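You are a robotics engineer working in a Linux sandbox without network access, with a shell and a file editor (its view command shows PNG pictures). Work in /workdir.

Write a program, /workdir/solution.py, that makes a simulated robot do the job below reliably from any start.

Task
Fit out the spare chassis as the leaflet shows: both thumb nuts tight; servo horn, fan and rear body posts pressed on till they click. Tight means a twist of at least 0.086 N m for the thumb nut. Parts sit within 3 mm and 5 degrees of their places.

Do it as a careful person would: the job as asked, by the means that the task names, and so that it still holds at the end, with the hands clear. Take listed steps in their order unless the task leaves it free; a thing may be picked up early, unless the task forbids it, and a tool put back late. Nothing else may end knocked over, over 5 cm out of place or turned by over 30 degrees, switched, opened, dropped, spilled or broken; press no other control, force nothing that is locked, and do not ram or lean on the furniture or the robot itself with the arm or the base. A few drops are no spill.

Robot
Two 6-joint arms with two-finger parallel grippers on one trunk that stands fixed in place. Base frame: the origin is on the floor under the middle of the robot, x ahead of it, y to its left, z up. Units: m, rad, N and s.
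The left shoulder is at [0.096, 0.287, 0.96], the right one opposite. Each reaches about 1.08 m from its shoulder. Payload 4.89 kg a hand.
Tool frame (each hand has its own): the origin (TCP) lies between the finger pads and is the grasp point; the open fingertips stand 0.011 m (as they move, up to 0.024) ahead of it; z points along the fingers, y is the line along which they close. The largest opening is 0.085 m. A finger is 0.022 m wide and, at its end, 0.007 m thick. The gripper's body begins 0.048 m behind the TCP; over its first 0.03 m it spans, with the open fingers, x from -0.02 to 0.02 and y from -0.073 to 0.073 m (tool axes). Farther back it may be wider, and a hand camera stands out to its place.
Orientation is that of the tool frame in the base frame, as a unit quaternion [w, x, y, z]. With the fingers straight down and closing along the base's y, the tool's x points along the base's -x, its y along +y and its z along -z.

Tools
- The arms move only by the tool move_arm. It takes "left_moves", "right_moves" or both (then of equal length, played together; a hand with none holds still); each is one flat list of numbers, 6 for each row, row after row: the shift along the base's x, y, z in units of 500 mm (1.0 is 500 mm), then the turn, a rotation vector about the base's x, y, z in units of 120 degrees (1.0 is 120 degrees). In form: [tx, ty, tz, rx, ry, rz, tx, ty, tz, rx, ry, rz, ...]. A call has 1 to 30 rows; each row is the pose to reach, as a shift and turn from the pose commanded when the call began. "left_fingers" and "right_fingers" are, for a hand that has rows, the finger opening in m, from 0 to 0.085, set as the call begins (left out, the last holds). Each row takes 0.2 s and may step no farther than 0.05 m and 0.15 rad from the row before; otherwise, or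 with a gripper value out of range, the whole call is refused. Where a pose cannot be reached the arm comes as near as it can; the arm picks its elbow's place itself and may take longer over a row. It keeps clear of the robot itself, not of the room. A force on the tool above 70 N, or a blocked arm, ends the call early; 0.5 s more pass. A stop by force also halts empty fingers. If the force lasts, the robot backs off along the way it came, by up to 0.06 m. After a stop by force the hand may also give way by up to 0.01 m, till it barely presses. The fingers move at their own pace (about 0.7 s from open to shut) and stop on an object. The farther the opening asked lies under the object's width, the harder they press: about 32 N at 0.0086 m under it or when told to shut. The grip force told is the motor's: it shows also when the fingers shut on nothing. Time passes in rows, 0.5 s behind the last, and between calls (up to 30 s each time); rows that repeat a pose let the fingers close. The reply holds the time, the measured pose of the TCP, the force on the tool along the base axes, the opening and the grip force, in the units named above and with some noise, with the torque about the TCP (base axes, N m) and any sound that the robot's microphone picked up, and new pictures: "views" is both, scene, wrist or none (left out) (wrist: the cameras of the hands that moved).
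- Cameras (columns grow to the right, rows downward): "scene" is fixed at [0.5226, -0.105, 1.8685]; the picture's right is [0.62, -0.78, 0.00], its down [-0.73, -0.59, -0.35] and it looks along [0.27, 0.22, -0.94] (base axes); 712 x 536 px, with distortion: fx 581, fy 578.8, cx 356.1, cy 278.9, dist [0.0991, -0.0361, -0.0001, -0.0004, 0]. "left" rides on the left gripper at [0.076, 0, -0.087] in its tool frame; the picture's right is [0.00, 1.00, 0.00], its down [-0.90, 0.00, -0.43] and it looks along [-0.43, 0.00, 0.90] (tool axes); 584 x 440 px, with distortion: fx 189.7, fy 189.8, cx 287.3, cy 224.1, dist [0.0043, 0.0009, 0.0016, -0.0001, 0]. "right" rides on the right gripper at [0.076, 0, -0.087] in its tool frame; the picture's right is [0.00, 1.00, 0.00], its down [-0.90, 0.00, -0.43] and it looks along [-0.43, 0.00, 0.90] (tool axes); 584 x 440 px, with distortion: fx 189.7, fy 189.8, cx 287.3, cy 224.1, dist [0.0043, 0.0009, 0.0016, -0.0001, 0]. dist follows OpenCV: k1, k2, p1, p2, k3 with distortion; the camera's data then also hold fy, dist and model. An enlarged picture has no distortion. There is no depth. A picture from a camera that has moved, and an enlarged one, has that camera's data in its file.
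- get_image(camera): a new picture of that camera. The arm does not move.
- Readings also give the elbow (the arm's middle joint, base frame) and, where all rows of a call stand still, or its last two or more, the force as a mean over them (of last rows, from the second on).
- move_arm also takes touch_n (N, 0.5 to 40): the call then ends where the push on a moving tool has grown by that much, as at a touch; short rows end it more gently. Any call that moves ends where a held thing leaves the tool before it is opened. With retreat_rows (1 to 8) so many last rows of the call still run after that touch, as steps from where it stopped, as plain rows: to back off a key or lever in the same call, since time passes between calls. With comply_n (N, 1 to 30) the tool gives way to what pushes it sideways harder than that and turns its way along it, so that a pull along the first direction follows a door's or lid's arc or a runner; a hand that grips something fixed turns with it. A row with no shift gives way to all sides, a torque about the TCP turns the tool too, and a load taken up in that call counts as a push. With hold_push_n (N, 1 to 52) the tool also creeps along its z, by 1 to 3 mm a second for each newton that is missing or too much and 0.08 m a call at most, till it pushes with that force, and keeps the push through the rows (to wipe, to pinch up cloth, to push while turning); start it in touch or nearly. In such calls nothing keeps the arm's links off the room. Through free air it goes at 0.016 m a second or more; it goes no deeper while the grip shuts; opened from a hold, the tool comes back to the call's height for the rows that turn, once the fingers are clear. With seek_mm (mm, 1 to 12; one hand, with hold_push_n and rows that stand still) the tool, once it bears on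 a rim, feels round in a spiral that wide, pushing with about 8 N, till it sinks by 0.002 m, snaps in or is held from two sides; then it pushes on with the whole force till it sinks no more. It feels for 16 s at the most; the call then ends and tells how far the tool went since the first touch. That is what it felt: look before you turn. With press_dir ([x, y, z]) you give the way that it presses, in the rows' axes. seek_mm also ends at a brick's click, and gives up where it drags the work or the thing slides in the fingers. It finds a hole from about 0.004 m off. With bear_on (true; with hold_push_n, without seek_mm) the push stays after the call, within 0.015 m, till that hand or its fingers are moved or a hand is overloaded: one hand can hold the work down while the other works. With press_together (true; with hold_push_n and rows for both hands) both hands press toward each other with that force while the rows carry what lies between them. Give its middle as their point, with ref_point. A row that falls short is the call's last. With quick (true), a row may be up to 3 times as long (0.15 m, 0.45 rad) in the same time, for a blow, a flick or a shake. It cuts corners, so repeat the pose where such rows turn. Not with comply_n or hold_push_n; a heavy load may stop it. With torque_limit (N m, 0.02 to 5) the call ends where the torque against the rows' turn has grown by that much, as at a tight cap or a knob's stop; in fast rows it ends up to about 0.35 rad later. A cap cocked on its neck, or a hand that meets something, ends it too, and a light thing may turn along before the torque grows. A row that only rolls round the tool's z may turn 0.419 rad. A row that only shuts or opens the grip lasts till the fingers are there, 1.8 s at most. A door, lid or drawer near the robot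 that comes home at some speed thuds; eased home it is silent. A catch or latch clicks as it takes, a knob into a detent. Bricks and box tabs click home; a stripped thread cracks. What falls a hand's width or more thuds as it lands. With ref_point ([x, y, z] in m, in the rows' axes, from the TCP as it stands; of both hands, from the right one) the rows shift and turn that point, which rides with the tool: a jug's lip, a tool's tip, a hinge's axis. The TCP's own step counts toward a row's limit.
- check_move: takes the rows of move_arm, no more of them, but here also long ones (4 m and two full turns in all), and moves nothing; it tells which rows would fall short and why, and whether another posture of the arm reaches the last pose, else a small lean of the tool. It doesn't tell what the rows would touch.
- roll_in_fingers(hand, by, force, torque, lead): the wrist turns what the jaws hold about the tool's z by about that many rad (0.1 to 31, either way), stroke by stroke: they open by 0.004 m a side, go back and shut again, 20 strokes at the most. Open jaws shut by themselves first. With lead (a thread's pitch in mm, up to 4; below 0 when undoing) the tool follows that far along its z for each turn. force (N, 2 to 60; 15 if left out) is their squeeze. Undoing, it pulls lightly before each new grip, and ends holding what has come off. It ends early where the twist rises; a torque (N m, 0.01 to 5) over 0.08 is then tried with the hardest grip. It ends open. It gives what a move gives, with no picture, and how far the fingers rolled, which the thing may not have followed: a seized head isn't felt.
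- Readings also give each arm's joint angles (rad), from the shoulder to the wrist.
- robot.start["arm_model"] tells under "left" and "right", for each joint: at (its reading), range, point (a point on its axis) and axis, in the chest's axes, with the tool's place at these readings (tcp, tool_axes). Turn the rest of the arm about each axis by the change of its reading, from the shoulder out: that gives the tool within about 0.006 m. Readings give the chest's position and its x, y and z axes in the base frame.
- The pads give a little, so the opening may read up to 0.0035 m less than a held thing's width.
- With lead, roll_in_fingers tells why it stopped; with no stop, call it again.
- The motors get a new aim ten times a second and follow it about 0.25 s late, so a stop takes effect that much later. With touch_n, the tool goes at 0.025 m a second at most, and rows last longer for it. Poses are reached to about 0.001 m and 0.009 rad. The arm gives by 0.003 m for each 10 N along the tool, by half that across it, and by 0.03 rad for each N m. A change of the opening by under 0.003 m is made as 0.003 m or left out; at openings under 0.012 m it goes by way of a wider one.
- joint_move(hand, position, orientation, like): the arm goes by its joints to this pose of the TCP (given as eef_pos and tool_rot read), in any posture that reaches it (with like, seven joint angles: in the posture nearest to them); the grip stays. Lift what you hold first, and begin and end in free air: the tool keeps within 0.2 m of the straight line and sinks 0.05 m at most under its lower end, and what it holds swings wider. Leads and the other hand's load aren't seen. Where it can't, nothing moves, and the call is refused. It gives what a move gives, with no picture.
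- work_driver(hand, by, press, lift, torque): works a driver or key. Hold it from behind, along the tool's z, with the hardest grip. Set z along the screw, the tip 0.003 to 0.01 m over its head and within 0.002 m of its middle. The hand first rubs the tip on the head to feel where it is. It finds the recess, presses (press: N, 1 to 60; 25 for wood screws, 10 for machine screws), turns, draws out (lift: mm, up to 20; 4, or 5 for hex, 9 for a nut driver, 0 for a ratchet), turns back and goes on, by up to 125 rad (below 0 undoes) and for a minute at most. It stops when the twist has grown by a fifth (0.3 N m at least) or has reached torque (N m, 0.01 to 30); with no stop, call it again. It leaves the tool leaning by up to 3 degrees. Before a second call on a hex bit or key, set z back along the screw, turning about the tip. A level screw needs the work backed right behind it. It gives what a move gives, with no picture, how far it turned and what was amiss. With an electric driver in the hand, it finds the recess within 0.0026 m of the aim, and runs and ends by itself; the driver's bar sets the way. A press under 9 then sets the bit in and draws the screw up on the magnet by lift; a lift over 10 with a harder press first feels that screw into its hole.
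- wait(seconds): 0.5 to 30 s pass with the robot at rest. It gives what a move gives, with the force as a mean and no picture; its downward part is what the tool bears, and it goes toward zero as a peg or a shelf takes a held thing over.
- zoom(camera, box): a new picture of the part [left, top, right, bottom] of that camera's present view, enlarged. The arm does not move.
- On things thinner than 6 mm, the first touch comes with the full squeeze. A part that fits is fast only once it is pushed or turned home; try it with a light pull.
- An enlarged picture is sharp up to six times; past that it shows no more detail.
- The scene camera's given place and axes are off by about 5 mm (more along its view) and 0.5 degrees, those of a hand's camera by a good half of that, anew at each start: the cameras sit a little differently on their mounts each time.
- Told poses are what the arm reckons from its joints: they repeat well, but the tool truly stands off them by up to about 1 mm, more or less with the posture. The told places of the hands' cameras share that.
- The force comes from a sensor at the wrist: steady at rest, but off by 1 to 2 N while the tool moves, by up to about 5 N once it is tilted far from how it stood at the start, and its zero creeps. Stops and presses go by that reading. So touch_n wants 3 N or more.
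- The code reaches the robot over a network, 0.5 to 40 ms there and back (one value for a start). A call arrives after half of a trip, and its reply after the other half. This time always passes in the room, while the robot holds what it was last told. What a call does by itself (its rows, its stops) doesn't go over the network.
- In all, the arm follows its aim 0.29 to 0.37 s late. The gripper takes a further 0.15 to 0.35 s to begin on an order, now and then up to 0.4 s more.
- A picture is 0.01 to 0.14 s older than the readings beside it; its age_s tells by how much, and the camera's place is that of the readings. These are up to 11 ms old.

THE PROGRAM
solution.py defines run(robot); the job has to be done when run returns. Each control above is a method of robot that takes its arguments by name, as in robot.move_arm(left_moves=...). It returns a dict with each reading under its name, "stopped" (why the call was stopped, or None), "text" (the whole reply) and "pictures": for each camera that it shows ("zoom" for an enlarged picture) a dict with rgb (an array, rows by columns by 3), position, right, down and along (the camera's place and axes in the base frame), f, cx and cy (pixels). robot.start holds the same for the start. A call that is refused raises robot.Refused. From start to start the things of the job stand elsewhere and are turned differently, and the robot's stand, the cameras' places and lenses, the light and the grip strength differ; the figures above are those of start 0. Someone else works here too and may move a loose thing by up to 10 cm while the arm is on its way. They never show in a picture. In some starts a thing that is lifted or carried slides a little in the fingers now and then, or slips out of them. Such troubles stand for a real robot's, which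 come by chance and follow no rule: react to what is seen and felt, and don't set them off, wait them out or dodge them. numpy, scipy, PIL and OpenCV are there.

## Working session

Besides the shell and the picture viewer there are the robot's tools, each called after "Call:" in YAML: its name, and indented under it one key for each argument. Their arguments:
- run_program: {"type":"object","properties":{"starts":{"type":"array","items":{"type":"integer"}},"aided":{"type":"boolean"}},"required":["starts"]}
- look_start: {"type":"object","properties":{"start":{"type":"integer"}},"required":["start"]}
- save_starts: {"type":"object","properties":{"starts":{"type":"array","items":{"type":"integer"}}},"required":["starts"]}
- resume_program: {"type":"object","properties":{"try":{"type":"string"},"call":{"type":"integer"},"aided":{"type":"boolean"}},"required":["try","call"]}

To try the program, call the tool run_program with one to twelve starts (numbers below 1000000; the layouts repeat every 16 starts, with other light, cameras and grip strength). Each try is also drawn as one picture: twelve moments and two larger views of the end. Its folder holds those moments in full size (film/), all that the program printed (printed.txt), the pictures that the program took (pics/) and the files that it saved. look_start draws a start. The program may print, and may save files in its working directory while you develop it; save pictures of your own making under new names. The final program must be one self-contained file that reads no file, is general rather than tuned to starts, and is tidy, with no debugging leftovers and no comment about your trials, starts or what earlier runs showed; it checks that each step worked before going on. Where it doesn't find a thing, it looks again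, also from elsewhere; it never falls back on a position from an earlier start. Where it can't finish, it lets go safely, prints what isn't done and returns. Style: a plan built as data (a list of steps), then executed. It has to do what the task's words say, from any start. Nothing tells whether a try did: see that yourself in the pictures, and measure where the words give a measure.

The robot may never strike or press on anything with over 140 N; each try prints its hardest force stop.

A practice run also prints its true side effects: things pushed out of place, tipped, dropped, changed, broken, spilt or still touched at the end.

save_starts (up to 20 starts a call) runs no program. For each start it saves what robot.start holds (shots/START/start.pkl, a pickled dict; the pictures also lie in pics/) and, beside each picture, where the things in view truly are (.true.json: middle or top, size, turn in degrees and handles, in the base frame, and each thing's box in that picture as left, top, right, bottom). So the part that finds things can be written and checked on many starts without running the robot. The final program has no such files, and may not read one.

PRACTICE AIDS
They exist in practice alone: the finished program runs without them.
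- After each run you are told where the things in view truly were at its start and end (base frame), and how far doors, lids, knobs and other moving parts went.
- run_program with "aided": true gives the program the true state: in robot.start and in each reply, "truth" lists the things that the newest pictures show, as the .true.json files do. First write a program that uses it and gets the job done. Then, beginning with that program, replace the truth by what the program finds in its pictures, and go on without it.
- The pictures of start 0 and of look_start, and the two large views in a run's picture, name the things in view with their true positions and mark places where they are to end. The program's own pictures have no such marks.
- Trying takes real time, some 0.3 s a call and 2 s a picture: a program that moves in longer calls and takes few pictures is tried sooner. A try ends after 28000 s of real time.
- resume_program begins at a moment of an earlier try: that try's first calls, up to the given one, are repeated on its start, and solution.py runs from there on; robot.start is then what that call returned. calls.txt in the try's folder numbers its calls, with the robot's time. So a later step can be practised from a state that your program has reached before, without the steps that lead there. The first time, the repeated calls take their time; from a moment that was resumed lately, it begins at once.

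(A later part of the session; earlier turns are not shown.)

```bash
        part.pose, share = fit_edges([self.sight(view, part)], part.pose, (1.5, 1.5, 0.3, 0.3, 0.3, 3))
        if not (share > 0.6 and in_place()) and not (self.inspect(part) and in_place()):
            part.step = None
            raise Trouble(f"the {part.kind.name} does not sit in its place")

    def mount(self, part, step):
        """Fetches a part, by way of the mat where one grasp will not do, and puts it in its place."""
        for _ in range(4):
            self.find(part)
            route, final = self.bench.route(list(self.arms.values()), part, step)
            part.failed_grasps.append(route.family)
            self.pick(part, route)
            if final:
                self.put_in_place(part, route, step)
                return self.confirm(part, step, step.proud * MM if step.fastening == "screw" else 0.0)
            self.set_down(route.arm, part, route.target, route.release)
            part.failed_grasps.pop()
        raise Trouble(f"the {part.kind.name} could not be brought upright")

    # ------------------------------------------------------------------------ screwing

    def stroke_start(self, step, half_turn):
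        return self.bench.place_of(step) @ make_pose(UP * (3.5 * MM + fingertip(NUT.size[1])), half_turn @ DOWN)

    def reach_for_nut(self, step):
        """Puts the open fingers round a nut on its stud; gives the arm and which way round its hand is."""
        def awkwardness(choice):
            arm, start = choice[0], self.stroke_start(step, choice[1])
            stretch, roll, _ = arm.posture(np.array([raised(start, 0.04), start @ make_pose(rotation=spin(STROKE))]))
            return abs(roll).max() + 100 * max(0.0, stretch.max() - 0.79) + 2 * (arm is not self.active)

        arm, half_turn = min(((arm, half_turn) for arm in self.arms.values() for half_turn in TWO_WAY), key=awkwardness)
        self.go(arm, raised(self.stroke_start(step, half_turn), 0.035), NUT_LOOSE + 4 * MM)
        self.follow_chassis(arm.look(round_about(self.bench.place_of(step)[:3, 3], 0.05)))
        start = self.stroke_start(step, half_turn)
        arm.travel(raised(start, 0.02))
        if arm.move(start, stride=5 * MM, touch_n=4) and arm.pose[2, 3] > start[2, 3] + 2 * MM:
            raise Trouble("the fingers met something on the way to the nut")
        return arm, half_turn

    def firm_stroke(self, arm, idle):
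        """Turns on in small steps with the full grip until the nut is tight; gives the greatest twist felt."""
        twists = []
        while len(twists) < 17 and max(twists, default=0.0) < TIGHT:
            arm.roll(STROKE / 17, NUT_FIRM)
            twists.append(arm.twist - idle)
        return max(twists)

    def tighten(self, nut, step):
        """Runs a nut down its stud stroke by stroke, then makes it tight."""
        arm, half_turn = self.reach_for_nut(step)
        start, idle_twists, snug = arm.aim, [], False
        for stroke in range(1, MOST_STROKES + 1):
            idle_force = arm.force
            idle_twists.append(arm.twist)
            if snug:
                twist = self.firm_stroke(arm, np.mean(idle_twists))
                tight, snug = twist > TIGHT_ENOUGH, twist > 1.5 * SNUG
            else:
                stopped = arm.roll(STROKE, NUT_LIGHT, torque_limit=0.09)
                tight, snug = False, bool(stopped) or arm.twist - np.mean(idle_twists) > SNUG
            gripped = abs(arm.width - NUT.size[1]) < 2 * MM
            if tight or not gripped:
                arm.set_fingers(NUT_LOOSE)
                arm.travel(raised(arm.aim, 0.035), stride=0.015)
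                self.confirm(nut, step)
                if tight and gripped:
                    return
                raise Trouble("the fingers lost the nut")
            start = shifted(start, (arm.force - idle_force) * [1, 1, 0] * 0.07 * MM)
            arm.roll(turn_vector(inverse(arm.aim) @ start)[2], NUT_LOOSE, (start - arm.aim)[:3, 3])
            if stroke % 12 == 0:
                self.follow_chassis(arm.look(round_about(self.bench.place_of(step)[:3, 3], 0.05)))
                start = self.stroke_start(step, half_turn)
        nut.step = None
        raise Trouble("the nut does not take the thread")

    # ------------------------------------------------------------------------ steps

    def recover(self, part):
        """Backs out of a move that went wrong, and puts down what is still in the hand."""
        arm = self.active
        if part.held is None:
            if arm and arm.width < WIDE_OPEN - 8 * MM:
                arm.set_fingers(arm.width + 4 * MM)
        elif self.still_held(arm):
            self.set_down(arm, part, self.bench.place_aside(arm, part), arm.width + part.kind.squash + 10 * MM)
        else:
            part.pose, part.held = arm.pose @ part.held, None
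            part.pose = raised(part.pose, self.bench.relief(part).ground(part.middle) - part.box(0)[:, 2].min())
            del part.failed_grasps[-1:]

    def carry_out(self, step):
        """Does one step of the plan, trying again where something goes wrong."""
        loose = [thing for thing in self.bench.things if thing.kind is step.kind and not thing.step]
        part = min(loose, key=lambda thing: thing.pose is None)
        for attempt in range(ATTEMPTS):
            try:
                if attempt:
                    self.recover(part)
                if self.chassis_lost:
                    self.find_chassis()
                if not part.step:
                    self.mount(part, step)
                if step.fastening == "screw":
                    self.tighten(part, step)
                return
            except Trouble as trouble:
                print(f"At the {step.name}: {trouble}.")
        raise Trouble(f"the {step.name} could not be fitted")

    def finish(self):
        """Leaves the hands empty and clear."""
        for _ in range(3):
            try:
                for part in self.bench.things:
                    if part.held is not None:
                        self.recover(part)
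                return self.park()
            except Trouble as trouble:
                print(f"Clearing the hands: {trouble}.")


def run(robot):
    job, steps = Job(robot), list(PLAN)
    try:
        job.survey()
        while steps:
            job.carry_out(steps[0])
            steps.pop(0)
    except Trouble as trouble:
        print(f"Stopped: {trouble}.")
    job.finish()
    print("Not done: " + ", ".join(step.name for step in steps) + "." if steps else "The chassis is fitted out.")
E
./build.sh; grep -h -A1 "heard" runs/012_start0/log.txt | head -3 | cut -c1-700
```

```text
  #78 138s move {'left_moves': 5, 'hold_push_n': 20, 'press_dir': [0, 0, -1]} -> [740.8 274.3 803.6] L2 F[-2.5  2.  17.9] M[0.01, 0.08, 0.0] w14.8 g26   left joints allow a turn about the tool's z of: [3.316, -2.793] | heard: snap
  #79 139s move {'left_moves': 5, 'hold_push_n': 30, 'press_dir': [0, 0, -1]} -> [741.  274.1 801.6] L1 F[-5.9  2.5 29.2] M[-0.06, 0.19, 0.02] w14.8 g27   left joints allow a turn about the tool's z of: [3.316, -2.793]
--
```

```bash
cd /workdir && ls && wc -l src/*.py dev.py o.py && cat build.sh && cat src/10_geo.py src/20_models.py
```

```text
P17.pkl
an.py
ba.py
build.sh
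cal.py
chfit.pkl
chfit2.pkl
col.pkl
core.py
d1.py
d2.py
d3.py
d4.py
d5.py
dev.py
devlib.py
dims.py
dv.py
ex.py
ex2.py
f1.py
f2.py
fd.py
lg.sh
mont.py
o.py
old
pics
runs
s1.py
s2.py
s3.py
s4.py
s5.py
s6.py
s7.py
shock.pkl
shots
solution.py
src
start0
sv.py
t1.py
t2.py
t3.py
t4.py
t5.py
t6.py
t7.py
t8.py
v
vis0.py
   177 src/10_geo.py
   211 src/20_models.py
   178 src/30_view.py
   211 src/35_find.py
   174 src/40_arm.py
   249 src/50_plan.py
   207 src/60_bench.py
   439 src/70_job.py
   104 dev.py
    27 o.py
  1977 total
#!/bin/bash
# build.sh [extra dev files]
cd /workdir; cat src/*.py > core.py; cat core.py "$@" > solution.py; python3 -c "import ast;ast.parse(open('solution.py').read())"
"""Fits out the spare chassis as its leaflet shows.

Things are found by matching solid models to the pictures of the hand cameras. Each step of
PLAN picks one part, carries it to its place on the chassis, seats it and checks the result.
Models are written in millimetres; everything else is in metres, radians and newtons.
"""
from dataclasses import dataclass, field
from functools import cached_property, lru_cache

import cv2
import numpy as np
from scipy.spatial import ConvexHull
from scipy.spatial.transform import Rotation

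MM = 0.001
DEG = np.pi / 180
UP = np.array([0.0, 0.0, 1.0])
TABLE = 0.74


class Trouble(Exception):
    """Something did not go as intended; the step is looked at again."""


# ---------------------------------------------------------------------------- poses and solids

def make_pose(position=(0, 0, 0), rotation=np.eye(3)):
    pose = np.eye(4)
    pose[:3, :3], pose[:3, 3] = rotation, position
    return pose


def turn(vector):
    return Rotation.from_rotvec(vector).as_matrix()


def turn_vector(rotation):
    return Rotation.from_matrix(rotation[..., :3, :3]).as_rotvec()


def spin(angle):
    return turn(UP * angle)


def apply(pose, points):
    return points @ pose[:3, :3].T + pose[:3, 3]


def inverse(pose):
    return make_pose(-pose[:3, :3].T @ pose[:3, 3], pose[:3, :3].T)


def shifted(pose, shift):
    return make_pose(pose[:3, 3] + shift, pose[:3, :3])


def raised(pose, height):
    return shifted(pose, UP * height)


def unit(vectors):
    return vectors / np.maximum(np.linalg.norm(vectors, axis=-1, keepdims=True), 1e-12)


def swing(start, end):
    """The smallest rotation that takes one unit vector to another."""
    axis = np.cross(start, end)
    axis = unit(axis) if axis.any() else unit(np.cross(start, [0.6, 0.8, 0.01]))
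    return turn(axis * np.arccos(np.clip(np.dot(start, end), -1, 1)))


def tilt_of(pose):
    return np.arccos(np.clip(pose[2, 2], -1, 1))


def levelled(pose, height):
    return make_pose((*pose[:2, 3], height), swing(pose[:3, 2], UP) @ pose[:3, :3])


def difference(first, second):
    """Distance and angle between two poses."""
    return (np.linalg.norm(first[:3, 3] - second[:3, 3]),
            np.linalg.norm(turn_vector(first[:3, :3] @ second[:3, :3].T)))


def circle(diameter, x=0, y=0, corners=24):
    angles = np.arange(corners) * 2 * np.pi / corners
    return np.c_[x + diameter / 2 * np.cos(angles), y + diameter / 2 * np.sin(angles)]


def rect(length, width, radius=0.01, x=0, y=0):
    arcs = []
    for quarter, (sx, sy) in enumerate(((1, 1), (-1, 1), (-1, -1), (1, -1))):
        angles = (90 * quarter + np.array([0, 30, 60, 90])) * DEG
        arcs.append(np.c_[x + sx * (length / 2 - radius) + radius * np.cos(angles),
                          y + sy * (width / 2 - radius) + radius * np.sin(angles)])
    return np.concatenate(arcs)


def mirrored(half):
    return np.r_[half, np.multiply(half, [1, -1])]


def flat(outline, z):
    return np.c_[outline, np.full(len(outline), z)]


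def prism(outline, bottom, top, bevel=0.0):
    outline = np.asarray(outline, float)
    if not bevel:
        return np.r_[flat(outline, bottom), flat(outline, top)]
    middle, half = (outline.max(0) + outline.min(0)) / 2, np.ptp(outline, axis=0) / 2
    inset = middle + (outline - middle) * (1 - bevel / half)
    return np.r_[flat(inset, bottom), flat(outline, bottom + bevel),
                 flat(outline, top - bevel), flat(inset, top)]


def along_y(corners):
    """A prism whose outline is in x and z."""
    return corners[:, [0, 2, 1]]


def along_x(corners):
    """A prism whose outline is in y and z."""
    return corners[:, [2, 0, 1]]


def rod(start, end, diameter):
    span = np.subtract(end, start)
    upright = prism(circle(diameter, corners=12), 0, np.linalg.norm(span))
    return upright @ swing(UP, unit(span)).T + start


class Solid:
    """A convex piece of a model; one without thickness is a mark on an upward face.

    Only the outlines of exact pieces are matched to edges in pictures. A tint merely colours
    a part of another piece.
    """

    def __init__(self, colour, corners_mm, exact=True, tint=False):
        self.colour, self.exact = colour, exact and not tint
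        self.corners = np.asarray(corners_mm, float) * MM
        self.is_mark = np.ptp(self.corners[:, 2]) == 0
        self.has_body = not (self.is_mark or tint)

    @cached_property
    def planes(self):
        planes = ConvexHull(self.corners).equations
        return planes[np.unique(planes.round(6), axis=0, return_index=True)[1]]

    def contains(self, points, margin=0.0):
        return (points @ self.planes[:, :3].T + self.planes[:, 3] < margin).all(1)

    def hides(self, points, eye, margin):
        """Which points have this solid between them and the eye."""
        near = points @ self.planes[:, :3].T + self.planes[:, 3] - margin
        far = self.planes[:, :3] @ eye + self.planes[:, 3] - margin
        crossing = near / np.where(near == far, 1, near - far)
        enters = np.where((near > 0) & (far <= 0), crossing, 0).max(1)
        leaves = np.where((near <= 0) & (far > 0), crossing, 1).min(1)
        return (enters < leaves) & ~((near > 0) & (far > 0)).any(1)

    def surface(self, spacing):
        """Points all over the surface, about this far apart."""
        points = []
        for a, b, c in self.corners[ConvexHull(self.corners).simplices]:
            count = int(max(map(np.linalg.norm, (b - a, c - a, c - b))) / spacing * 2) + 2
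            u, v = np.mgrid[0:1:count * 1j, 0:1:count * 1j].reshape(2, -1, 1)
            points.append((a + u * (b - a) + v * (c - a))[(u + v)[:, 0] < 1.001])
        points = np.concatenate([self.corners] + points)
        return points[np.unique((points / spacing).round(), axis=0, return_index=True)[1]]


def rough(colour, corners_mm):
    return Solid(colour, corners_mm, exact=False)


# ---------------------------------------------------------------------------- models
# A part's origin is under its middle. The chassis has x to the rear and y to the motor's side.

BOTH = (1, -1)


def servo_model():
    body = rect(40, 20, 1.4)
    return [Solid("black", prism(body, 0, 33.8, 0.8)), Solid("red", prism(body, 12, 23), tint=True),
            Solid("black", prism(body, 23, 33.4), tint=True), Solid("black", prism(rect(53.8, 17.9, 2), 25, 27.3, 0.4)),
            Solid("black", prism(circle(14.6, -10), 33, 36, 0.4)), Solid("gold", prism(circle(5.9, -10), 35, 41, 0.7))]


def horn_model():
    return [Solid("purple", prism(circle(15), 0, 11, 0.6)),
            Solid("purple", prism(np.r_[circle(11.4), circle(6.6, 0, -21.7)], 6, 10, 0.4)),
            rough("steel", prism(circle(5.6), 10.5, 12, 0.6)), rough("steel", prism(circle(4.6, 0, -21), 11, 15.8, 1.3))]


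def control_model():
    sink = rect(37.2, 35.2, 2)
    ridges = [rect(2.4, 21.5, x=16.2 * s) for s in BOTH] + [rect(21.5, 2.4, y=16.2 * s) for s in BOTH]
    return ([Solid("black", prism(rect(38, 36, 2), 0, 11, 0.6)), rough("mirror", prism(sink, 11, 17.8)),
             Solid("steel", flat(sink, 17.8))] + [rough("steel", prism(ridge, 17, 21)) for ridge in ridges])


def receiver_model():
    return [Solid("green", prism(rect(34, 26, 1.8), 0, 17, 0.75))]


def fan_model():
    return [Solid("yellow", prism(rect(29.5, 29.5, 2.7), 0, 11.7, 0.4)), Solid("black", flat(circle(26.7), 11.7))]


def pack_model():
    cells = np.r_[circle(23.1, 23, 11.55), circle(23.1, -23, 11.55)]
    return [Solid("orange", along_y(prism(cells, -21.95, 21.95, 1.2))), Solid("white", flat(rect(44.4, 30.4), 23.1))]


def ribbed_model(colour, outline, thickness, rib, hole, hole_x):
    return ([Solid(colour, prism(outline, 0, thickness, 0.4))]
            + [Solid("any", flat(circle(hole, hole_x * s), thickness)) for s in BOTH]
            + [Solid(colour, prism(rib, 1.2, 12, 0.9))])


def nut_model():
    return [Solid("gold", prism(circle(15.8), 0, 10.8, 0.6)), Solid("any", flat(circle(4.6), 10.8))]


def bumper_model():
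    y = np.linspace(-74, 74, 15)
    outline = np.r_[np.c_[-21 + 20.4 * abs(y / 74) ** 2.41, y], rect(6, 148, 3, 18)]
    return [Solid("foam", prism(outline, 0, 22, 0.8))] + [Solid("black", flat(circle(7.5, 5, 28 * s), 22)) for s in BOTH]


def post_model():
    return [rough("any", prism(circle(6), -10, 0.1)), Solid("white", prism(circle(12.8), 0, 9.6, 0.3)),
            Solid("white", prism(circle(7.3), 1, 53.2, 1.4))]


def pocket_model(colour, x, y, length, width, end_wall, side_wall, height):
    walls = ([rect(1.6, end_wall, x=x + s * (length / 2 + 0.8), y=y) for s in BOTH]
             + [rect(side_wall, 1.6, x=x, y=y + s * (width / 2 + 0.8)) for s in BOTH])
    return [Solid(colour, prism(wall, 2, height, 0.3)) for wall in walls]


def axle_model(end):
    x, solids = 129.2 * end, []
    for s in BOTH:
        tower = [(0, 28), (17 * s, 28), (35 * s, 59), (33 * s, 63), (28 * s, 63), (0, 48)]
        solids += [rough("any", prism([(x - 18, 15 * s), (x + 18, 15 * s), (x + 8, 72 * s), (x - 8, 72 * s)], 5, 10)),
                   rough("any", rod((x, 12 * s, 20), (x, 70 * s, 20), 3.5)),
                   Solid("steel", rod((x, 70 * s, 20), (x, 93.8 * s, 20), 4)),
                   Solid("purple", along_y(prism(circle(13.3, x, 20, 6), *sorted((79.2 * s, 83.9 * s))))),
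                   Solid("black", prism(rect(13.9, 10, 2, x, 74 * s), 4.5, 35.6, 1)),
                   Solid("blue", prism(rect(35.2, 7, 1, x, 11.5 * s), 2, 31.8, 1)),
                   Solid("steel", rod((x, 14.8 * s, 33.1), (x, 72 * s, 37.1), 3.1)),
                   rough("any", rod((107.8 * end, 55.5 * s, 15.5), (107.8 * end, 29.7 * s, 56.7), 14)),
                   rough("black", along_x(prism(tower, 114.3 * end - 1.6, 114.3 * end + 1.6)))]
    return solids + [Solid("white", along_y(prism(circle(32.3, x, 20), -5, 5)))]


def chassis_model():
    nose = mirrored([(-198.1, 33.9), (-191, 56.9), (-187.5, 60), (-163.5, 60), (-160.3, 58.1), (-150.6, 28)])
    deck = mirrored([(-105.4, 27), (-94.7, 71), (-91.1, 74), (96.9, 74), (100.7, 71), (109.5, 27)])
    solids = [rough("black", prism(rect(320, 44), 0, 3)), Solid("carbon", prism(nose, 0, 3, 0.3)),
              Solid("carbon", prism(deck, 0, 3, 0.3)), Solid("carbon", prism(rect(40, 43.2, 3, 146.1), 0, 3, 0.3))]
    solids += pocket_model("blue", -66.1, 45, 41.8, 22.1, 11.7, 31.7, 15)
    solids += pocket_model("black", -15, 45, 35.7, 27.6, 17.9, 26.2, 6.8)
    solids += pocket_model("black", 32.2, 44.9, 39.6, 37.5, 27.6, 31.3, 6.8)
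    for s in BOTH:
        solids += pocket_model("black", 36.3 * s, -46.6, 70, 46.5, 37, 60.3, 6.8)
        solids += [Solid("blue", prism(circle(7.4, 81.1 * s, -46.5), 2, 26, 0.4)),
                   Solid("steel", prism(circle(4, 81.1 * s, -46.5), 20, 37.9, 0.7))]
    solids += [Solid("black", prism(rect(164.4, 13.9, 2, -26.1), 26.2, 28.6, 0.3)),
               Solid("black", along_y(prism(circle(30.9, 80.1, 22.1, 32), 63, 72, 0.5))),
               Solid("red", along_y(prism(circle(36.1, 80.1, 22.1, 32), 14.1, 64, 0.5))),
               Solid("blue", prism(rect(39.6, 4.8, 1, 80.1, 11.5), 2, 40.7, 1)),
               rough("cream", along_y(prism(circle(47, 82, 29, 32), 2, 8.7)))]
    solids += axle_model(-1) + axle_model(1)
    for s in BOTH:
        solids += [Solid("black", prism(rect(17.8, 21.6, 2, 156.2, 23 * s), 26.1, 32.2, 0.5)),
                   Solid("black", prism(circle(12.9, 158.2, 27 * s), 28, 44, 0.4)),
                   Solid("black", prism(circle(6, -174.1, 28 * s), 2, 72, 1.6))]
    return solids


def stand_model(plate, rests, pegs):
    return ([Solid("black", prism(plate, 0, 6, 0.4))] + [Solid("cream", prism(rest, 5, 16, 0.4)) for rest in rests]
            + [Solid("cream", prism(circle(diameter, x, y), 5, top, 0.3)) for diameter, x, y, top in pegs])


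def fingertip(width):
    """How far the fingertips stand ahead of the TCP at this opening."""
    gap = width / MM
    return (np.sqrt(57.15 ** 2 - (gap / 2 - 5) ** 2) - 32.7 + 0.59 * (gap / 85) ** 2) * MM


PAD = np.array([(-10.93, -37.5), (10.93, -37.5)] + [(s * (5.93 + 5 * np.cos(angle)), 5 * np.sin(angle) - 5)
                                                   for s in BOTH for angle in np.linspace(0, 90, 5) * DEG])


@lru_cache(maxsize=64)
def finger_model(width):
    tip, gap = fingertip(width) / MM, width / MM / 2
    solids = []
    for s in BOTH:
        def link(outline, breadth):
            return rough("any", along_x(prism(np.multiply(outline, [s, 1]), -breadth / 2, breadth / 2)))

        at = np.array([gap, tip])
        solids += [Solid("any", along_y(prism(PAD + [0, tip], *sorted((s * gap, s * (gap + 6.5)))))),
                   link(at + [(3, -7), (10, -7), (13.5, -11), (14.5, -36), (3, -36)], 16),
                   link(at + [(1.5, -40), (15, -36), (31, -46), (31, -57), (1.5, -50)], 28),
                   link(np.r_[circle(12, gap + 7.5, tip - 44.5, 8), circle(12, 13.2, -77.5, 8)], 39),
                   link(np.r_[circle(12, gap + 25.5, tip - 51, 8), [(64 + gap / 4, tip - 66), (60, -92), (20, -92)]], 28)]
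    return solids


HAND_BODY = [rough("any", prism(rect(75, 76, 20), -100, -66)), rough("any", prism(circle(84), -200, -100)),
             rough("any", np.r_[prism(rect(36, 32, x=82), -116, -82), prism(rect(10, 16, x=38), -140, -124)])]


def turns_about_z(count):
    return [spin(2 * np.pi * step / count) for step in range(count)]


@dataclass(eq=False)
class Kind:
    """What a thing looks like and how it may be held.

    key is its most telling colour. Each grip is the direction that the fingers close along
    and the block (middle, size, in mm) that they then bear on. squash is how far it gives in a grip.
    """
    name: str
    model: list
    key: str
    symmetries: list
    grips: list = field(default_factory=list)
    squash: float = 0.0

    @cached_property
    def corners(self):
        corners = np.concatenate([solid.corners for solid in self.model])
        return corners[ConvexHull(corners).vertices]

    @cached_property
    def size(self):
        return np.ptp(self.corners, axis=0)

    @cached_property
    def middle(self):
        return self.corners.min(0) + self.size / 2

    @property
    def radius(self):
        return np.linalg.norm(self.size) / 2


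X, Y = 0, 1
ONE_WAY, TWO_WAY, FOUR_WAY, ROUND = map(turns_about_z, (1, 2, 4, 24))


def block_grips(middle, size, axes=(X, Y)):
    return [(axis, middle, size) for axis in axes]


CHASSIS = Kind("chassis", chassis_model(), "carbon", ONE_WAY)
WIDE_STAND = Kind("wide stand", stand_model(
    rect(199, 74, 3), [rect(8, 28, 0.5, 50 * s, 19.5) for s in BOTH],
    [(diameter, x, -19.5, top) for x in (-66, -22) for diameter, top in ((10.2, 14.5), (3, 19))]
    + [(13.3, x, -19.5, 17) for x in (22, 66)]), "black", ONE_WAY)
NARROW_STAND = Kind("narrow stand", stand_model(
    rect(159, 54, 3), [rect(6, 34, 0.5, x) for x in (14, 46)], [(11.2, -46.5, 0, 16)]), "black", ONE_WAY)
SERVO = Kind("steering servo", servo_model(), "black", ONE_WAY,
             block_grips((0, 0, 17), (38, 20, 33), [Y]) + block_grips((0, 0, 26), (53.8, 16, 3), [X]))
HORN = Kind("servo horn", horn_model(), "purple", ONE_WAY, block_grips((0, 0, 5.5), (15, 3, 10), [X]))
CONTROL = Kind("speed control", control_model(), "steel", TWO_WAY, block_grips((0, 0, 9), (38, 36, 18)))
RECEIVER = Kind("receiver", receiver_model(), "green", TWO_WAY, block_grips((0, 0, 8.5), (34, 26, 17)))
FAN = Kind("fan", fan_model(), "yellow", FOUR_WAY, block_grips((0, 0, 5.85), (29.5, 29.5, 11.7), [Y]))
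PACK = Kind("battery pack", pack_model(), "orange", TWO_WAY,
            block_grips((0, 0, 11.6), (60, 45, 23.2), [Y]) + block_grips((0, 0, 11.6), (69, 42, 5), [X]))
STRAP = Kind("battery strap", ribbed_model("blue", rect(180, 18, 5.5), 2.4, rect(80, 12, 2), 5, 81), "blue", TWO_WAY,
             block_grips((0, 0, 7.2), (78, 12, 9.6), [Y]))
NUT = Kind("thumb nut", nut_model(), "gold", ROUND, block_grips((0, 0, 5.4), (3, 16, 10), [Y]))
BUMPER = Kind("foam bumper", bumper_model(), "foam", ONE_WAY, block_grips((0, 0, 11), (42, 30, 22), [X]), 9 * MM)
PLATE = Kind("bumper plate", ribbed_model("red", rect(78, 22, 5.3), 2.5, rect(31.6, 12, 2), 7.5, 28), "red", TWO_WAY,
             block_grips((0, 0, 7.25), (31.6, 12, 9.5)))
POST = Kind("body post", post_model(), "white", ROUND, block_grips((0, 0, 31), (3, 7.3, 42), [Y]))
```

```bash
cd /workdir && cat src/30_view.py src/35_find.py
```

```text
# ---------------------------------------------------------------------------- pictures and edge fits

MAT_RGB = np.array([125.0, 170.0, 160.0])
# Ranges of log brightness, log red over green and log blue over green, with the mat at MAT_RGB.
COLOURS = {
    "mat": (4.1, 5.6, -0.36, -0.19, -0.13, 0.00), "black": (2.4, 4.35, -0.16, 0.14, -0.25, 0.05),
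    "carbon": (3.2, 4.9, -0.08, 0.12, -0.24, 0.02), "foam": (3.5, 4.7, -0.15, 0.03, -0.10, 0.02),
    "steel": (4.3, 5.8, -0.09, 0.10, -0.25, -0.02), "white": (4.6, 6.5, -0.08, 0.10, -0.16, 0.06),
    "cream": (4.2, 6.2, -0.04, 0.12, -0.38, -0.15), "gold": (3.5, 6.2, -0.08, 0.28, -1.00, -0.42),
    "yellow": (4.1, 5.6, -0.02, 0.20, -1.90, -0.65), "orange": (4.0, 5.4, 0.35, 0.85, -0.95, -0.35),
    "red": (3.6, 5.3, 0.55, 1.80, -0.28, 0.05), "purple": (3.0, 5.8, 0.25, 1.50, 0.25, 1.50),
    "blue": (2.8, 5.8, -2.80, -0.35, 0.08, 0.90), "green": (3.5, 5.4, -0.95, -0.33, -0.65, -0.25)}
LABELS = {name: label for label, name in enumerate([*COLOURS, "any", "fingers"])}
LABELS["mirror"] = LABELS["any"]
POLISHED = ("gold", "purple", "blue", "steel")


def mat_colour(rgb, before):
    """The colour of the cutting mat in this picture, which serves as the white balance."""
    pixels = rgb[::4, ::4].reshape(-1, 3) + 1.0
    red, blue = pixels[:, 0] / pixels[:, 1], pixels[:, 2] / pixels[:, 1]
    teal = (red > 0.62) & (red < 0.86) & (blue > 0.76) & (blue < 1.1) & (pixels[:, 1] > 0.5 * before[1])
    return np.median(pixels[teal], axis=0) if teal.mean() > 0.12 else before


class View:
    """A picture of a hand camera, with the camera's calibrated pose."""

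    def __init__(self, picture, arm):
        axes, _, back = np.linalg.svd(np.c_[picture["right"], picture["down"], picture["along"]])
        told = make_pose(picture["position"], axes @ back)
        self.rgb, self.focal = picture["rgb"], picture["f"]
        self.centre = np.array([picture["cx"], picture["cy"]])
        self.size = np.array(self.rgb.shape[1::-1])
        self.frame, self.hand = told @ arm.mount_error, told @ inverse(CAMERA)
        self.width = arm.width
        self.mat_rgb = arm.mat_rgb = mat_colour(self.rgb, arm.mat_rgb)

    @property
    def eye(self):
        return self.frame[:3, 3]

    def depth(self, points):
        return (points - self.eye) @ self.frame[:3, 2]

    def project(self, points):
        seen = (points - self.eye) @ self.frame[:3, :3]
        return self.focal * seen[..., :2] / np.maximum(seen[..., 2:], 0.01) + self.centre

    def on_plane(self, pixels, height):
        rays = np.c_[(pixels - self.centre) / self.focal, np.ones(len(pixels))] @ self.frame[:3, :3].T
        return self.eye + rays * (height - self.eye[2]) / np.minimum(rays[:, 2:], -0.05)

    def shows(self, pixels, border=0):
        return ((pixels >= border) & (pixels <= self.size - 1 - border)).all(-1)

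    @cached_property
    def contrast(self):
        """The picture in a form that makes more of a change of colour than of a shadow."""
        level = np.log(cv2.GaussianBlur(self.rgb.astype(np.float32), (0, 0), 0.8) + 20)
        return level - 0.6 * level.mean(2, keepdims=True)

    @cached_property
    def colours(self):
        """How well each pixel fits each colour class."""
        smooth = cv2.GaussianBlur(self.rgb.astype(np.float32), (0, 0), 0.8)
        level = np.log(smooth * (MAT_RGB / self.mat_rgb).astype(np.float32) + 12)
        features = (level.mean(2), level[..., 0] - level[..., 1], level[..., 2] - level[..., 1])
        glare = 0.6 * (smooth[..., :2].min(2) > 240)
        fits = []
        for name, ranges in COLOURS.items():
            miss = sum(((feature - np.clip(feature, low, high)) / softness) ** 2
                       for feature, low, high, softness in zip(features, ranges[::2], ranges[1::2], (0.25, 0.06, 0.07)))
            fits.append(np.maximum(np.exp(-miss), glare) if name in POLISHED else np.exp(-miss))
        return np.array(fits + [np.full(glare.shape, 0.5)] * 2, np.float32)

    def paint(self, labels, model, pose, corner=(0, 0), colour=None):
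        """Draws a model's colour classes into a label picture whose top left is at this pixel."""
        from_above = apply(inverse(pose), self.eye)[2] > 0
        for solid in model if from_above else [solid for solid in model[::-1] if not solid.is_mark]:
            ring = cv2.convexHull(((self.project(apply(pose, solid.corners)) - corner) * 16).astype(np.int32))
            cv2.fillConvexPoly(labels, ring, LABELS[colour or solid.colour], shift=4)

    def outline(self, model, pose, others, spacing):
        """Visible points on the outlines of a model, and the outlines' directions there."""
        eye = apply(inverse(pose), self.eye)
        points, tangents, owners = [], [], []
        for index, solid in enumerate(model):
            if not solid.exact or (solid.is_mark and eye[2] < solid.corners[0, 2] + 0.02):
                continue
            ring = solid.corners[cv2.convexHull(self.project(apply(pose, solid.corners)).astype(np.float32),
                                                returnPoints=False)[:, 0]]
            sides = np.roll(ring, -1, 0) - ring
            ends = np.cumsum(np.linalg.norm(sides, axis=1))
            stations = np.arange(spacing / 2, ends[-1], spacing)
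            side = np.searchsorted(ends, stations)
            points.append(ring[side] + sides[side] + unit(sides[side]) * (stations - ends[side])[:, None])
            tangents.append(unit(sides[side]))
            owners.append(np.full(len(side), index))
        points, tangents, owners = map(np.concatenate, (points, tangents, owners))
        placed = apply(pose, points)
        pixels = self.project(placed)
        visible = self.shows(pixels, 6)
        margins = np.array([-0.1 * MM if solid.is_mark else 0.2 * MM for solid in model])[owners]
        for solids, where in [(model, pose)] + others:
            back = inverse(where)
            for index, solid in enumerate(solids):
                if not solid.has_body:
                    continue
                box = self.project(apply(where, solid.corners))
                near = visible & ((pixels > box.min(0) - 9) & (pixels < box.max(0) + 9)).all(1)
                near &= (owners != index) | (solids is not model)
                if near.any():
                    margin = margins[near, None] if solids is model else 0.5 * MM
                    visible[near] = ~solid.hides(apply(back, placed[near]), apply(back, self.eye), margin)
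        return points[visible], tangents[visible]

    def find_edges(self, points, tangents, reach):
        """For outline points: the direction across, and the offset and strength of the edge found."""
        normals = unit(np.cross(points - self.eye, tangents))
        half_pixel = np.median(self.depth(points)) / self.focal / 2
        offsets = np.arange(-int(reach / half_pixel) - 3, int(reach / half_pixel) + 4) * half_pixel
        profile = 0
        for slide in (-0.3 * MM, 0, 0.3 * MM):
            pixels = self.project((points + tangents * slide)[:, None] + normals[:, None] * offsets[:, None])
            profile += cv2.remap(self.contrast, pixels.astype(np.float32), None, cv2.INTER_LINEAR,
                                 borderMode=cv2.BORDER_REPLICATE) / 3
        slope = np.linalg.norm(profile[:, 4:] - profile[:, :-4], axis=2)
        before, middle, after = slope[:, :-2], slope[:, 1:-1], slope[:, 2:]
        peak = (middle > before) & (middle >= after)
        offsets = offsets[3:-3] + peak * half_pixel / 2 * (before - after) / np.minimum(before - 2 * middle + after, -1e-6)
        best = np.arange(len(points)), (peak * middle * np.exp(-(1.06 * offsets / reach) ** 2)).argmax(1)
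        return normals, offsets[best], (middle * peak)[best]


def fit_edges(sights, pose, slack, reach=2.5 * MM, prior=None, axes=np.eye(3), spacing=0.8 * MM):
    """Moves a pose until the model's outlines lie on edges.

    sights: (view, model, other placed models that may hide it). slack: how far the pose is
    expected to be from the prior, along and about the given axes (mm, degrees).
    Gives the pose and the share of the outline that met an edge.
    """
    prior = pose if prior is None else prior
    frame = np.kron(np.eye(2), axes.T) / (np.array(slack) * np.repeat([MM, DEG], 3))[:, None]
    stiffness = frame.T @ frame
    finest = max(0.5 * MM, 1.6 * min(view.depth(pose[:3, 3]) / view.focal for view, _, _ in sights))
    for round_, reach in enumerate(np.r_[np.geomspace(max(reach, finest), finest, 6), finest, finest]):
        if round_ in (0, 4):
            outlines = [(view, *view.outline(model, pose, others, spacing)) for view, model, others in sights]
        found = [(points, *view.find_edges(points, tangents @ pose[:3, :3].T, reach))
                 for view, local, tangents in outlines if len(local) for points in [apply(pose, local)]]
        if not found:
            return pose, 0.0
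        points, normals, offsets, strength = map(np.concatenate, zip(*found))
        jacobian = np.c_[normals, np.cross(points - pose[:3, 3], normals)]
        away = np.r_[pose[:3, 3] - prior[:3, 3], turn_vector(pose[:3, :3] @ prior[:3, :3].T)]
        trust, step = np.clip(strength / 0.12, 0, 1) ** 2, np.zeros(6)
        for _ in range(8):
            weights = trust / (1 + ((offsets - jacobian @ step) / (0.3 * reach)) ** 2) / reach ** 2
            step = np.linalg.solve(jacobian.T @ (jacobian * weights[:, None]) + stiffness,
                                   jacobian.T @ (weights * offsets) - stiffness @ away)
        pose = make_pose(pose[:3, 3] + step[:3], turn(step[3:]) @ pose[:3, :3])
    return pose, np.mean((abs(offsets - jacobian @ step) < 0.6 * finest) & (strength > 0.04))


def mount_error(views):
    """How the camera sits off its told place, from pictures of the finger pads."""
    for view in views:
        view.frame = CAMERA
    sights = [(view, finger_model(view.width), []) for view in views]
    pads = make_pose(UP * 0.01)
    sights = [(view, [Solid(s.colour, s.corners / MM - UP * 10, s.exact) for s in model], []) for view, model, _ in sights]
    starts = [shifted(pads, CAMERA[:3, :2] @ (np.array(shift) * 3.5 * MM)) for shift in ((0, 0), (1, 0), (-1, 0), (0, 1), (0, -1))]
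    fits = [fit_edges(sights, start, (4, 4, 4, 0.5, 0.5, 0.5), 5 * MM, pads, spacing=0.4 * MM) for start in starts]
    found, share = max(fits, key=lambda fit: fit[1])
    return inverse(CAMERA) @ pads @ inverse(found) @ CAMERA, share


# ---------------------------------------------------------------------------- finding things by colour

RING = LABELS["any"]
GOOD_MERIT = 0.85
BACK_OF_TABLE = 0.92


class Evidence:
    """What a view shows that the things already known do not explain."""

    def __init__(self, view, known, largest=None):
        self.view = view
        labels = np.zeros(view.rgb.shape[:2], np.uint8)
        for model, pose in known:
            view.paint(labels, model, pose)
        view.paint(labels, finger_model(view.width), view.hand, colour="fingers")
        explained = np.take_along_axis(view.colours, labels[None], 0)
        self.hidden = self.clutter = labels == LABELS["fingers"]
        if largest:
            self.clutter = self.hidden | self.surroundings((labels == 0) & (explained[0] < 0.5), largest)
        layers = np.r_[view.colours[:RING] - explained, explained - 1, np.ones_like(explained)] * ~self.clutter
        self.layers = np.pad(layers, ((0, 0), (1, 1), (1, 1)))

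    def surroundings(self, strange, largest):
        """The pixels off the mat, and those of bulky things at the back of the table."""
        view = self.view
        familiar = cv2.morphologyEx((~strange & ~self.hidden).astype(np.uint8), cv2.MORPH_OPEN, np.ones((9, 9), np.uint8))
        if not familiar.any():
            return strange
        off_mat = cv2.fillConvexPoly(np.ones_like(familiar), cv2.convexHull(cv2.findNonZero(familiar)), 0)
        rows, columns = np.indices(strange.shape).reshape(2, -1)
        at_back = view.on_plane(np.c_[columns, rows], TABLE)[:, 0].reshape(strange.shape) > BACK_OF_TABLE
        span = int(largest * view.focal / (view.eye[2] - TABLE))
        bulky = cv2.morphologyEx(((strange | self.hidden) & at_back).astype(np.uint8) | off_mat, cv2.MORPH_OPEN,
                                 np.ones((span, span), np.uint8))
        bulky = cv2.dilate(bulky, np.ones((span // 3,) * 2, np.uint8)) & at_back
        return (bulky | cv2.dilate(off_mat, np.ones((9, 9), np.uint8))).astype(bool) & strange

    def template(self, kind, pose):
        """Sample pixels of a model and of a ring round it: class, place from its middle, area of each."""
        middle = apply(pose, kind.middle)
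        scale = self.view.focal / max(self.view.depth(middle), 0.05)
        ring = int(np.clip(3 * MM * scale, 2, 12))
        pixels = np.clip(self.view.project(apply(pose, kind.corners)), -self.view.size, 2 * self.view.size)
        corner = pixels.min(0) - ring - 1
        labels = np.zeros((np.ptp(pixels, axis=0)[::-1] + 2 * ring + 3).astype(int), np.uint8)
        self.view.paint(labels, kind.model, pose, corner)
        grown = cv2.dilate(labels, np.ones((2 * ring + 1,) * 2, np.uint8)) > 0
        stride = int(np.sqrt(grown.sum() / 500)) + 1
        rows, columns = np.nonzero((grown & (labels != RING))[::stride, ::stride])
        classes = labels[rows * stride, columns * stride]
        places = np.c_[columns, rows] * stride + corner - self.view.project(middle)
        return np.where(classes == 0, RING, classes), places, (stride / scale) ** 2

    def sample(self, classes, places, middles):
        pixels = np.clip((self.view.project(middles) + 1.5).astype(np.float32)[:, None] + places.astype(np.float32),
                         0, (self.view.size + 1).astype(np.float32)).astype(np.int32)
        return self.layers[classes, pixels[..., 1], pixels[..., 0]]


def placed(kind, rotation, middle):
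    return make_pose(middle - rotation @ kind.middle, rotation)


def best_match(kind, evidence, rotation, middles):
    """The score and pose of the best of these places for the model's middle."""
    total = np.zeros(len(middles))
    pose = placed(kind, rotation, middles.mean(0))
    for item in evidence:
        classes, places, area = item.template(kind, pose)
        total += item.sample(classes, places, middles).sum(1) * area
    return total.max(), placed(kind, rotation, middles[total.argmax()])


def match_quality(kind, evidence, pose):
    """Near 1 where a model explains its pixels and stands free, near 0 or below where it does not."""
    gain, seen = np.zeros(2), np.zeros(2)
    for item in evidence:
        classes, places, _ = item.template(kind, pose)
        middle, ring = apply(pose, kind.middle)[None], classes == RING
        gain += np.bincount(ring, item.sample(classes, places, middle)[0], 2) / max(len(ring), 1)
        seen += np.bincount(ring, item.sample(RING + 1, places, middle)[0], 2) / max(len(ring), 1)
    return gain / np.maximum(seen, 1e-6) @ [1, 0.7] * min(1.0, seen.sum() / 0.7)


def grid(spans, counts):
    return np.stack(np.meshgrid(*[np.linspace(-span, span, count) for span, count in zip(spans, counts)]), -1).reshape(-1, 3)


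def attitudes(kind, tumbled):
    """Rotations worth trying: upright, or else lying any other way."""
    count = 36 if kind.radius > 0.03 else 24
    if not tumbled:
        return turns_about_z(count)[:max(1, count // len(kind.symmetries))]
    sides = turns_about_z(4)[:max(1, 4 // len(kind.symmetries))]
    tilts = (25, 50, 75, 90, 110, 140, 180) if kind.symmetries is ROUND else (25, 55, 90, 115, 150, 180)
    return [yaw @ turn([tilt * DEG, 0, 0]) @ side for tilt in tilts for side in sides for yaw in turns_about_z(count)]


def scan(kind, evidence, around, radius, rotations, rises):
    """The best few poses with the middle near a place: lying on the table, or so far above the place."""
    step = max(radius / 8, min(kind.size.min() / 6, 4 * MM))
    offsets = grid((radius, radius, 0), (2 * int(radius / step) + 1,) * 2 + (1,)) + around * [1, 1, 0]
    matches = []
    for rotation in rotations:
        lying = TABLE - ((kind.corners - kind.middle) @ rotation[2]).min()
        heights = [lying] + [around[2] + rise for rise in rises if around[2] + rise > lying + 2 * MM]
        matches.append(best_match(kind, evidence, rotation, (offsets[:, None] + np.outer(heights, UP)).reshape(-1, 3)))
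    return [pose for _, pose in sorted(matches, key=lambda match: -match[0])[:4]]


def polish(kind, evidence, pose, upright):
    """Climbs to the best match near a pose."""
    for step in (4 * MM, 2 * MM, 1 * MM):
        angle = min(step / kind.radius * 1.5, 15 * DEG)
        turns = [np.eye(3)] + [turn(axis * angle * s) for axis in ([UP] if upright else np.eye(3)) for s in BOTH]
        offsets = grid((step, step, 0), (5, 5, 1)) if upright else grid((step,) * 3, (5, 5, 3))
        for _ in range(8):
            before = pose
            score, pose = max((best_match(kind, evidence, change @ pose[:3, :3], apply(pose, kind.middle) + offsets)
                               for change in turns), key=lambda match: match[0])
            pose = raised(pose, max(0.0, TABLE - 1.5 * MM - apply(pose, kind.corners)[:, 2].min()))
            if np.less(difference(before, pose), (0.6 * step, 1e-6)).all():
                break
    return score, pose


def key_patches(kind, item):
    """How much of a thing's key colour lies unexplained round each pixel, and the pixels where that peaks."""
    span = max(3, int(kind.size[:2].min() * 0.8 * item.view.focal / (item.view.eye[2] - TABLE)))
    level = cv2.blur(cv2.blur(np.maximum(item.layers[LABELS[kind.key], 1:-1, 1:-1], 0), (span, span)), (span, span))
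    peaks = np.argwhere((level == cv2.dilate(level, np.ones((span, span), np.uint8))) & (level > 0.05))
    return level, peaks[np.argsort(-level[tuple(peaks.T)])[:60], ::-1]


def likely_places(kind, evidence, on_table, ground):
    """Where the views agree on a patch of a thing's key colour, with something there for it to lie on."""
    levels, peaks = zip(*[key_patches(kind, item) for item in evidence])
    heights = TABLE + (kind.size.min() / 2 + np.arange(0, 0.08, 0.003) if kind.grips else kind.size[2:] / 2)
    found = []
    for item, pixels in zip(evidence, peaks):
        for pixel in pixels:
            ray = item.view.on_plane(np.tile(pixel, (len(heights), 1)), heights[:, None])
            hover = ray[:, 2] - ground(ray) - kind.size[2] / 2
            total, count = np.zeros((2, len(ray)))
            for other, level in zip(evidence, levels):
                spots = other.view.project(ray)
                columns, rows = np.clip(spots, 0, other.view.size - 1).astype(int).T
                seen = other.view.shows(spots, -1) & ~other.hidden[rows, columns]
                total, count = total + seen * np.sqrt(level[rows, columns]), count + seen
            score = total / np.maximum(count, 1) - 0.5 * abs(hover) - (hover > 0.012)
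            found.append((score.max(), ray[score.argmax()]))
    chosen = []
    for _, place in sorted(found, key=lambda entry: -entry[0]):
        if on_table(place) and all(np.linalg.norm(place - other) > max(0.4 * kind.radius, 0.012) for other in chosen):
            chosen.append(place)
    return chosen


def search(kind, evidence, places, tumbled):
    """The matches for a thing at these places, best first: quality and pose."""
    matches = [(-1.0, None)]
    for place in places:
        near = [item for item in evidence if item.view.shows(item.view.project(place), -20)]
        rises = np.array([-6, 0, 6] if len(near) > 1 else [0]) * MM if kind.grips else []
        pose = scan(kind, near, place, max(0.55 * kind.radius, 0.012), attitudes(kind, tumbled), rises)[0]
        if match_quality(kind, near, pose) > matches[0][0] - 0.3:
            pose = polish(kind, near, pose, not tumbled)[1]
            matches = sorted(matches + [(match_quality(kind, near, pose), pose)], key=lambda match: -match[0])
    return [match for match in matches if match[0] > 0.05]


def fins_crosswise(views, pose):
    """Whether the speed control's fins run across the x of this pose."""
    along, across = 0.0, 0.0
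    for view in views:
        top = apply(pose, grid((11 * MM, 11 * MM, 0), (60, 60, 1)) + UP * 18 * MM).reshape(60, 60, 3)
        patch = cv2.remap(view.contrast.sum(2), view.project(top).astype(np.float32), None, cv2.INTER_LINEAR)
        along, across = along + patch.mean(0).var(), across + patch.mean(1).var()
    return along > across


def refine(kind, evidence, pose, others):
    """Fits a rough pose to the edges; gives a merit of up to about 1, and the pose."""
    sights = [(item.view, kind.model, others + [(finger_model(item.view.width), item.view.hand)]) for item in evidence]
    spacing = max(0.6 * MM, kind.radius / 50)
    starts = [pose]
    if kind is CONTROL and fins_crosswise([item.view for item in evidence], pose):
        starts = [pose @ make_pose(rotation=spin(np.pi / 2))]
    if tilt_of(pose) < 20 * DEG:
        level = placed(kind, swing(starts[0][:3, 2], UP) @ starts[0][:3, :3], apply(pose, kind.middle))
        starts += [level] + [raised(level, TABLE - level[2, 3])] * int(level[2, 3] < TABLE + 4 * MM)
    slacks = ((3, 3, 3, 10, 10, 10), (3, 3, 3, 0.02, 0.02, 10), (3, 3, 0.1, 0.02, 0.02, 10))
    fits = [fit_edges(sights, start, slack, spacing=spacing) for start, slack in zip(starts, slacks)]
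    hardly_tilted = len(fits) > 1 and tilt_of(fits[0][0]) * kind.radius < 0.9 * MM
    return max(((0.6 * (share + bonus) + 0.5 * match_quality(kind, evidence, pose), pose)
                for (pose, share), bonus in zip(fits, (-0.15 * hardly_tilted, 0.03, 0.06))), key=lambda match: match[0])


def locate(kind, evidence, guess, others, radius):
    """The exact pose of a part that close views show near a guess: merit and pose."""
    middle, rises = apply(guess, kind.middle), np.array([-7, 0, 7, 14]) * MM
    best = refine(kind, evidence, polish(kind, evidence, guess, False)[1], others)
    for tumbled in (False, True):
        if best[0] < GOOD_MERIT or (kind is SERVO and not tumbled):
            for pose in scan(kind, evidence, middle, radius, attitudes(kind, tumbled), rises)[:4 if tumbled else 2]:
                best = max(best, refine(kind, evidence, polish(kind, evidence, pose, False)[1], others),
                           key=lambda match: match[0])
    return best
```

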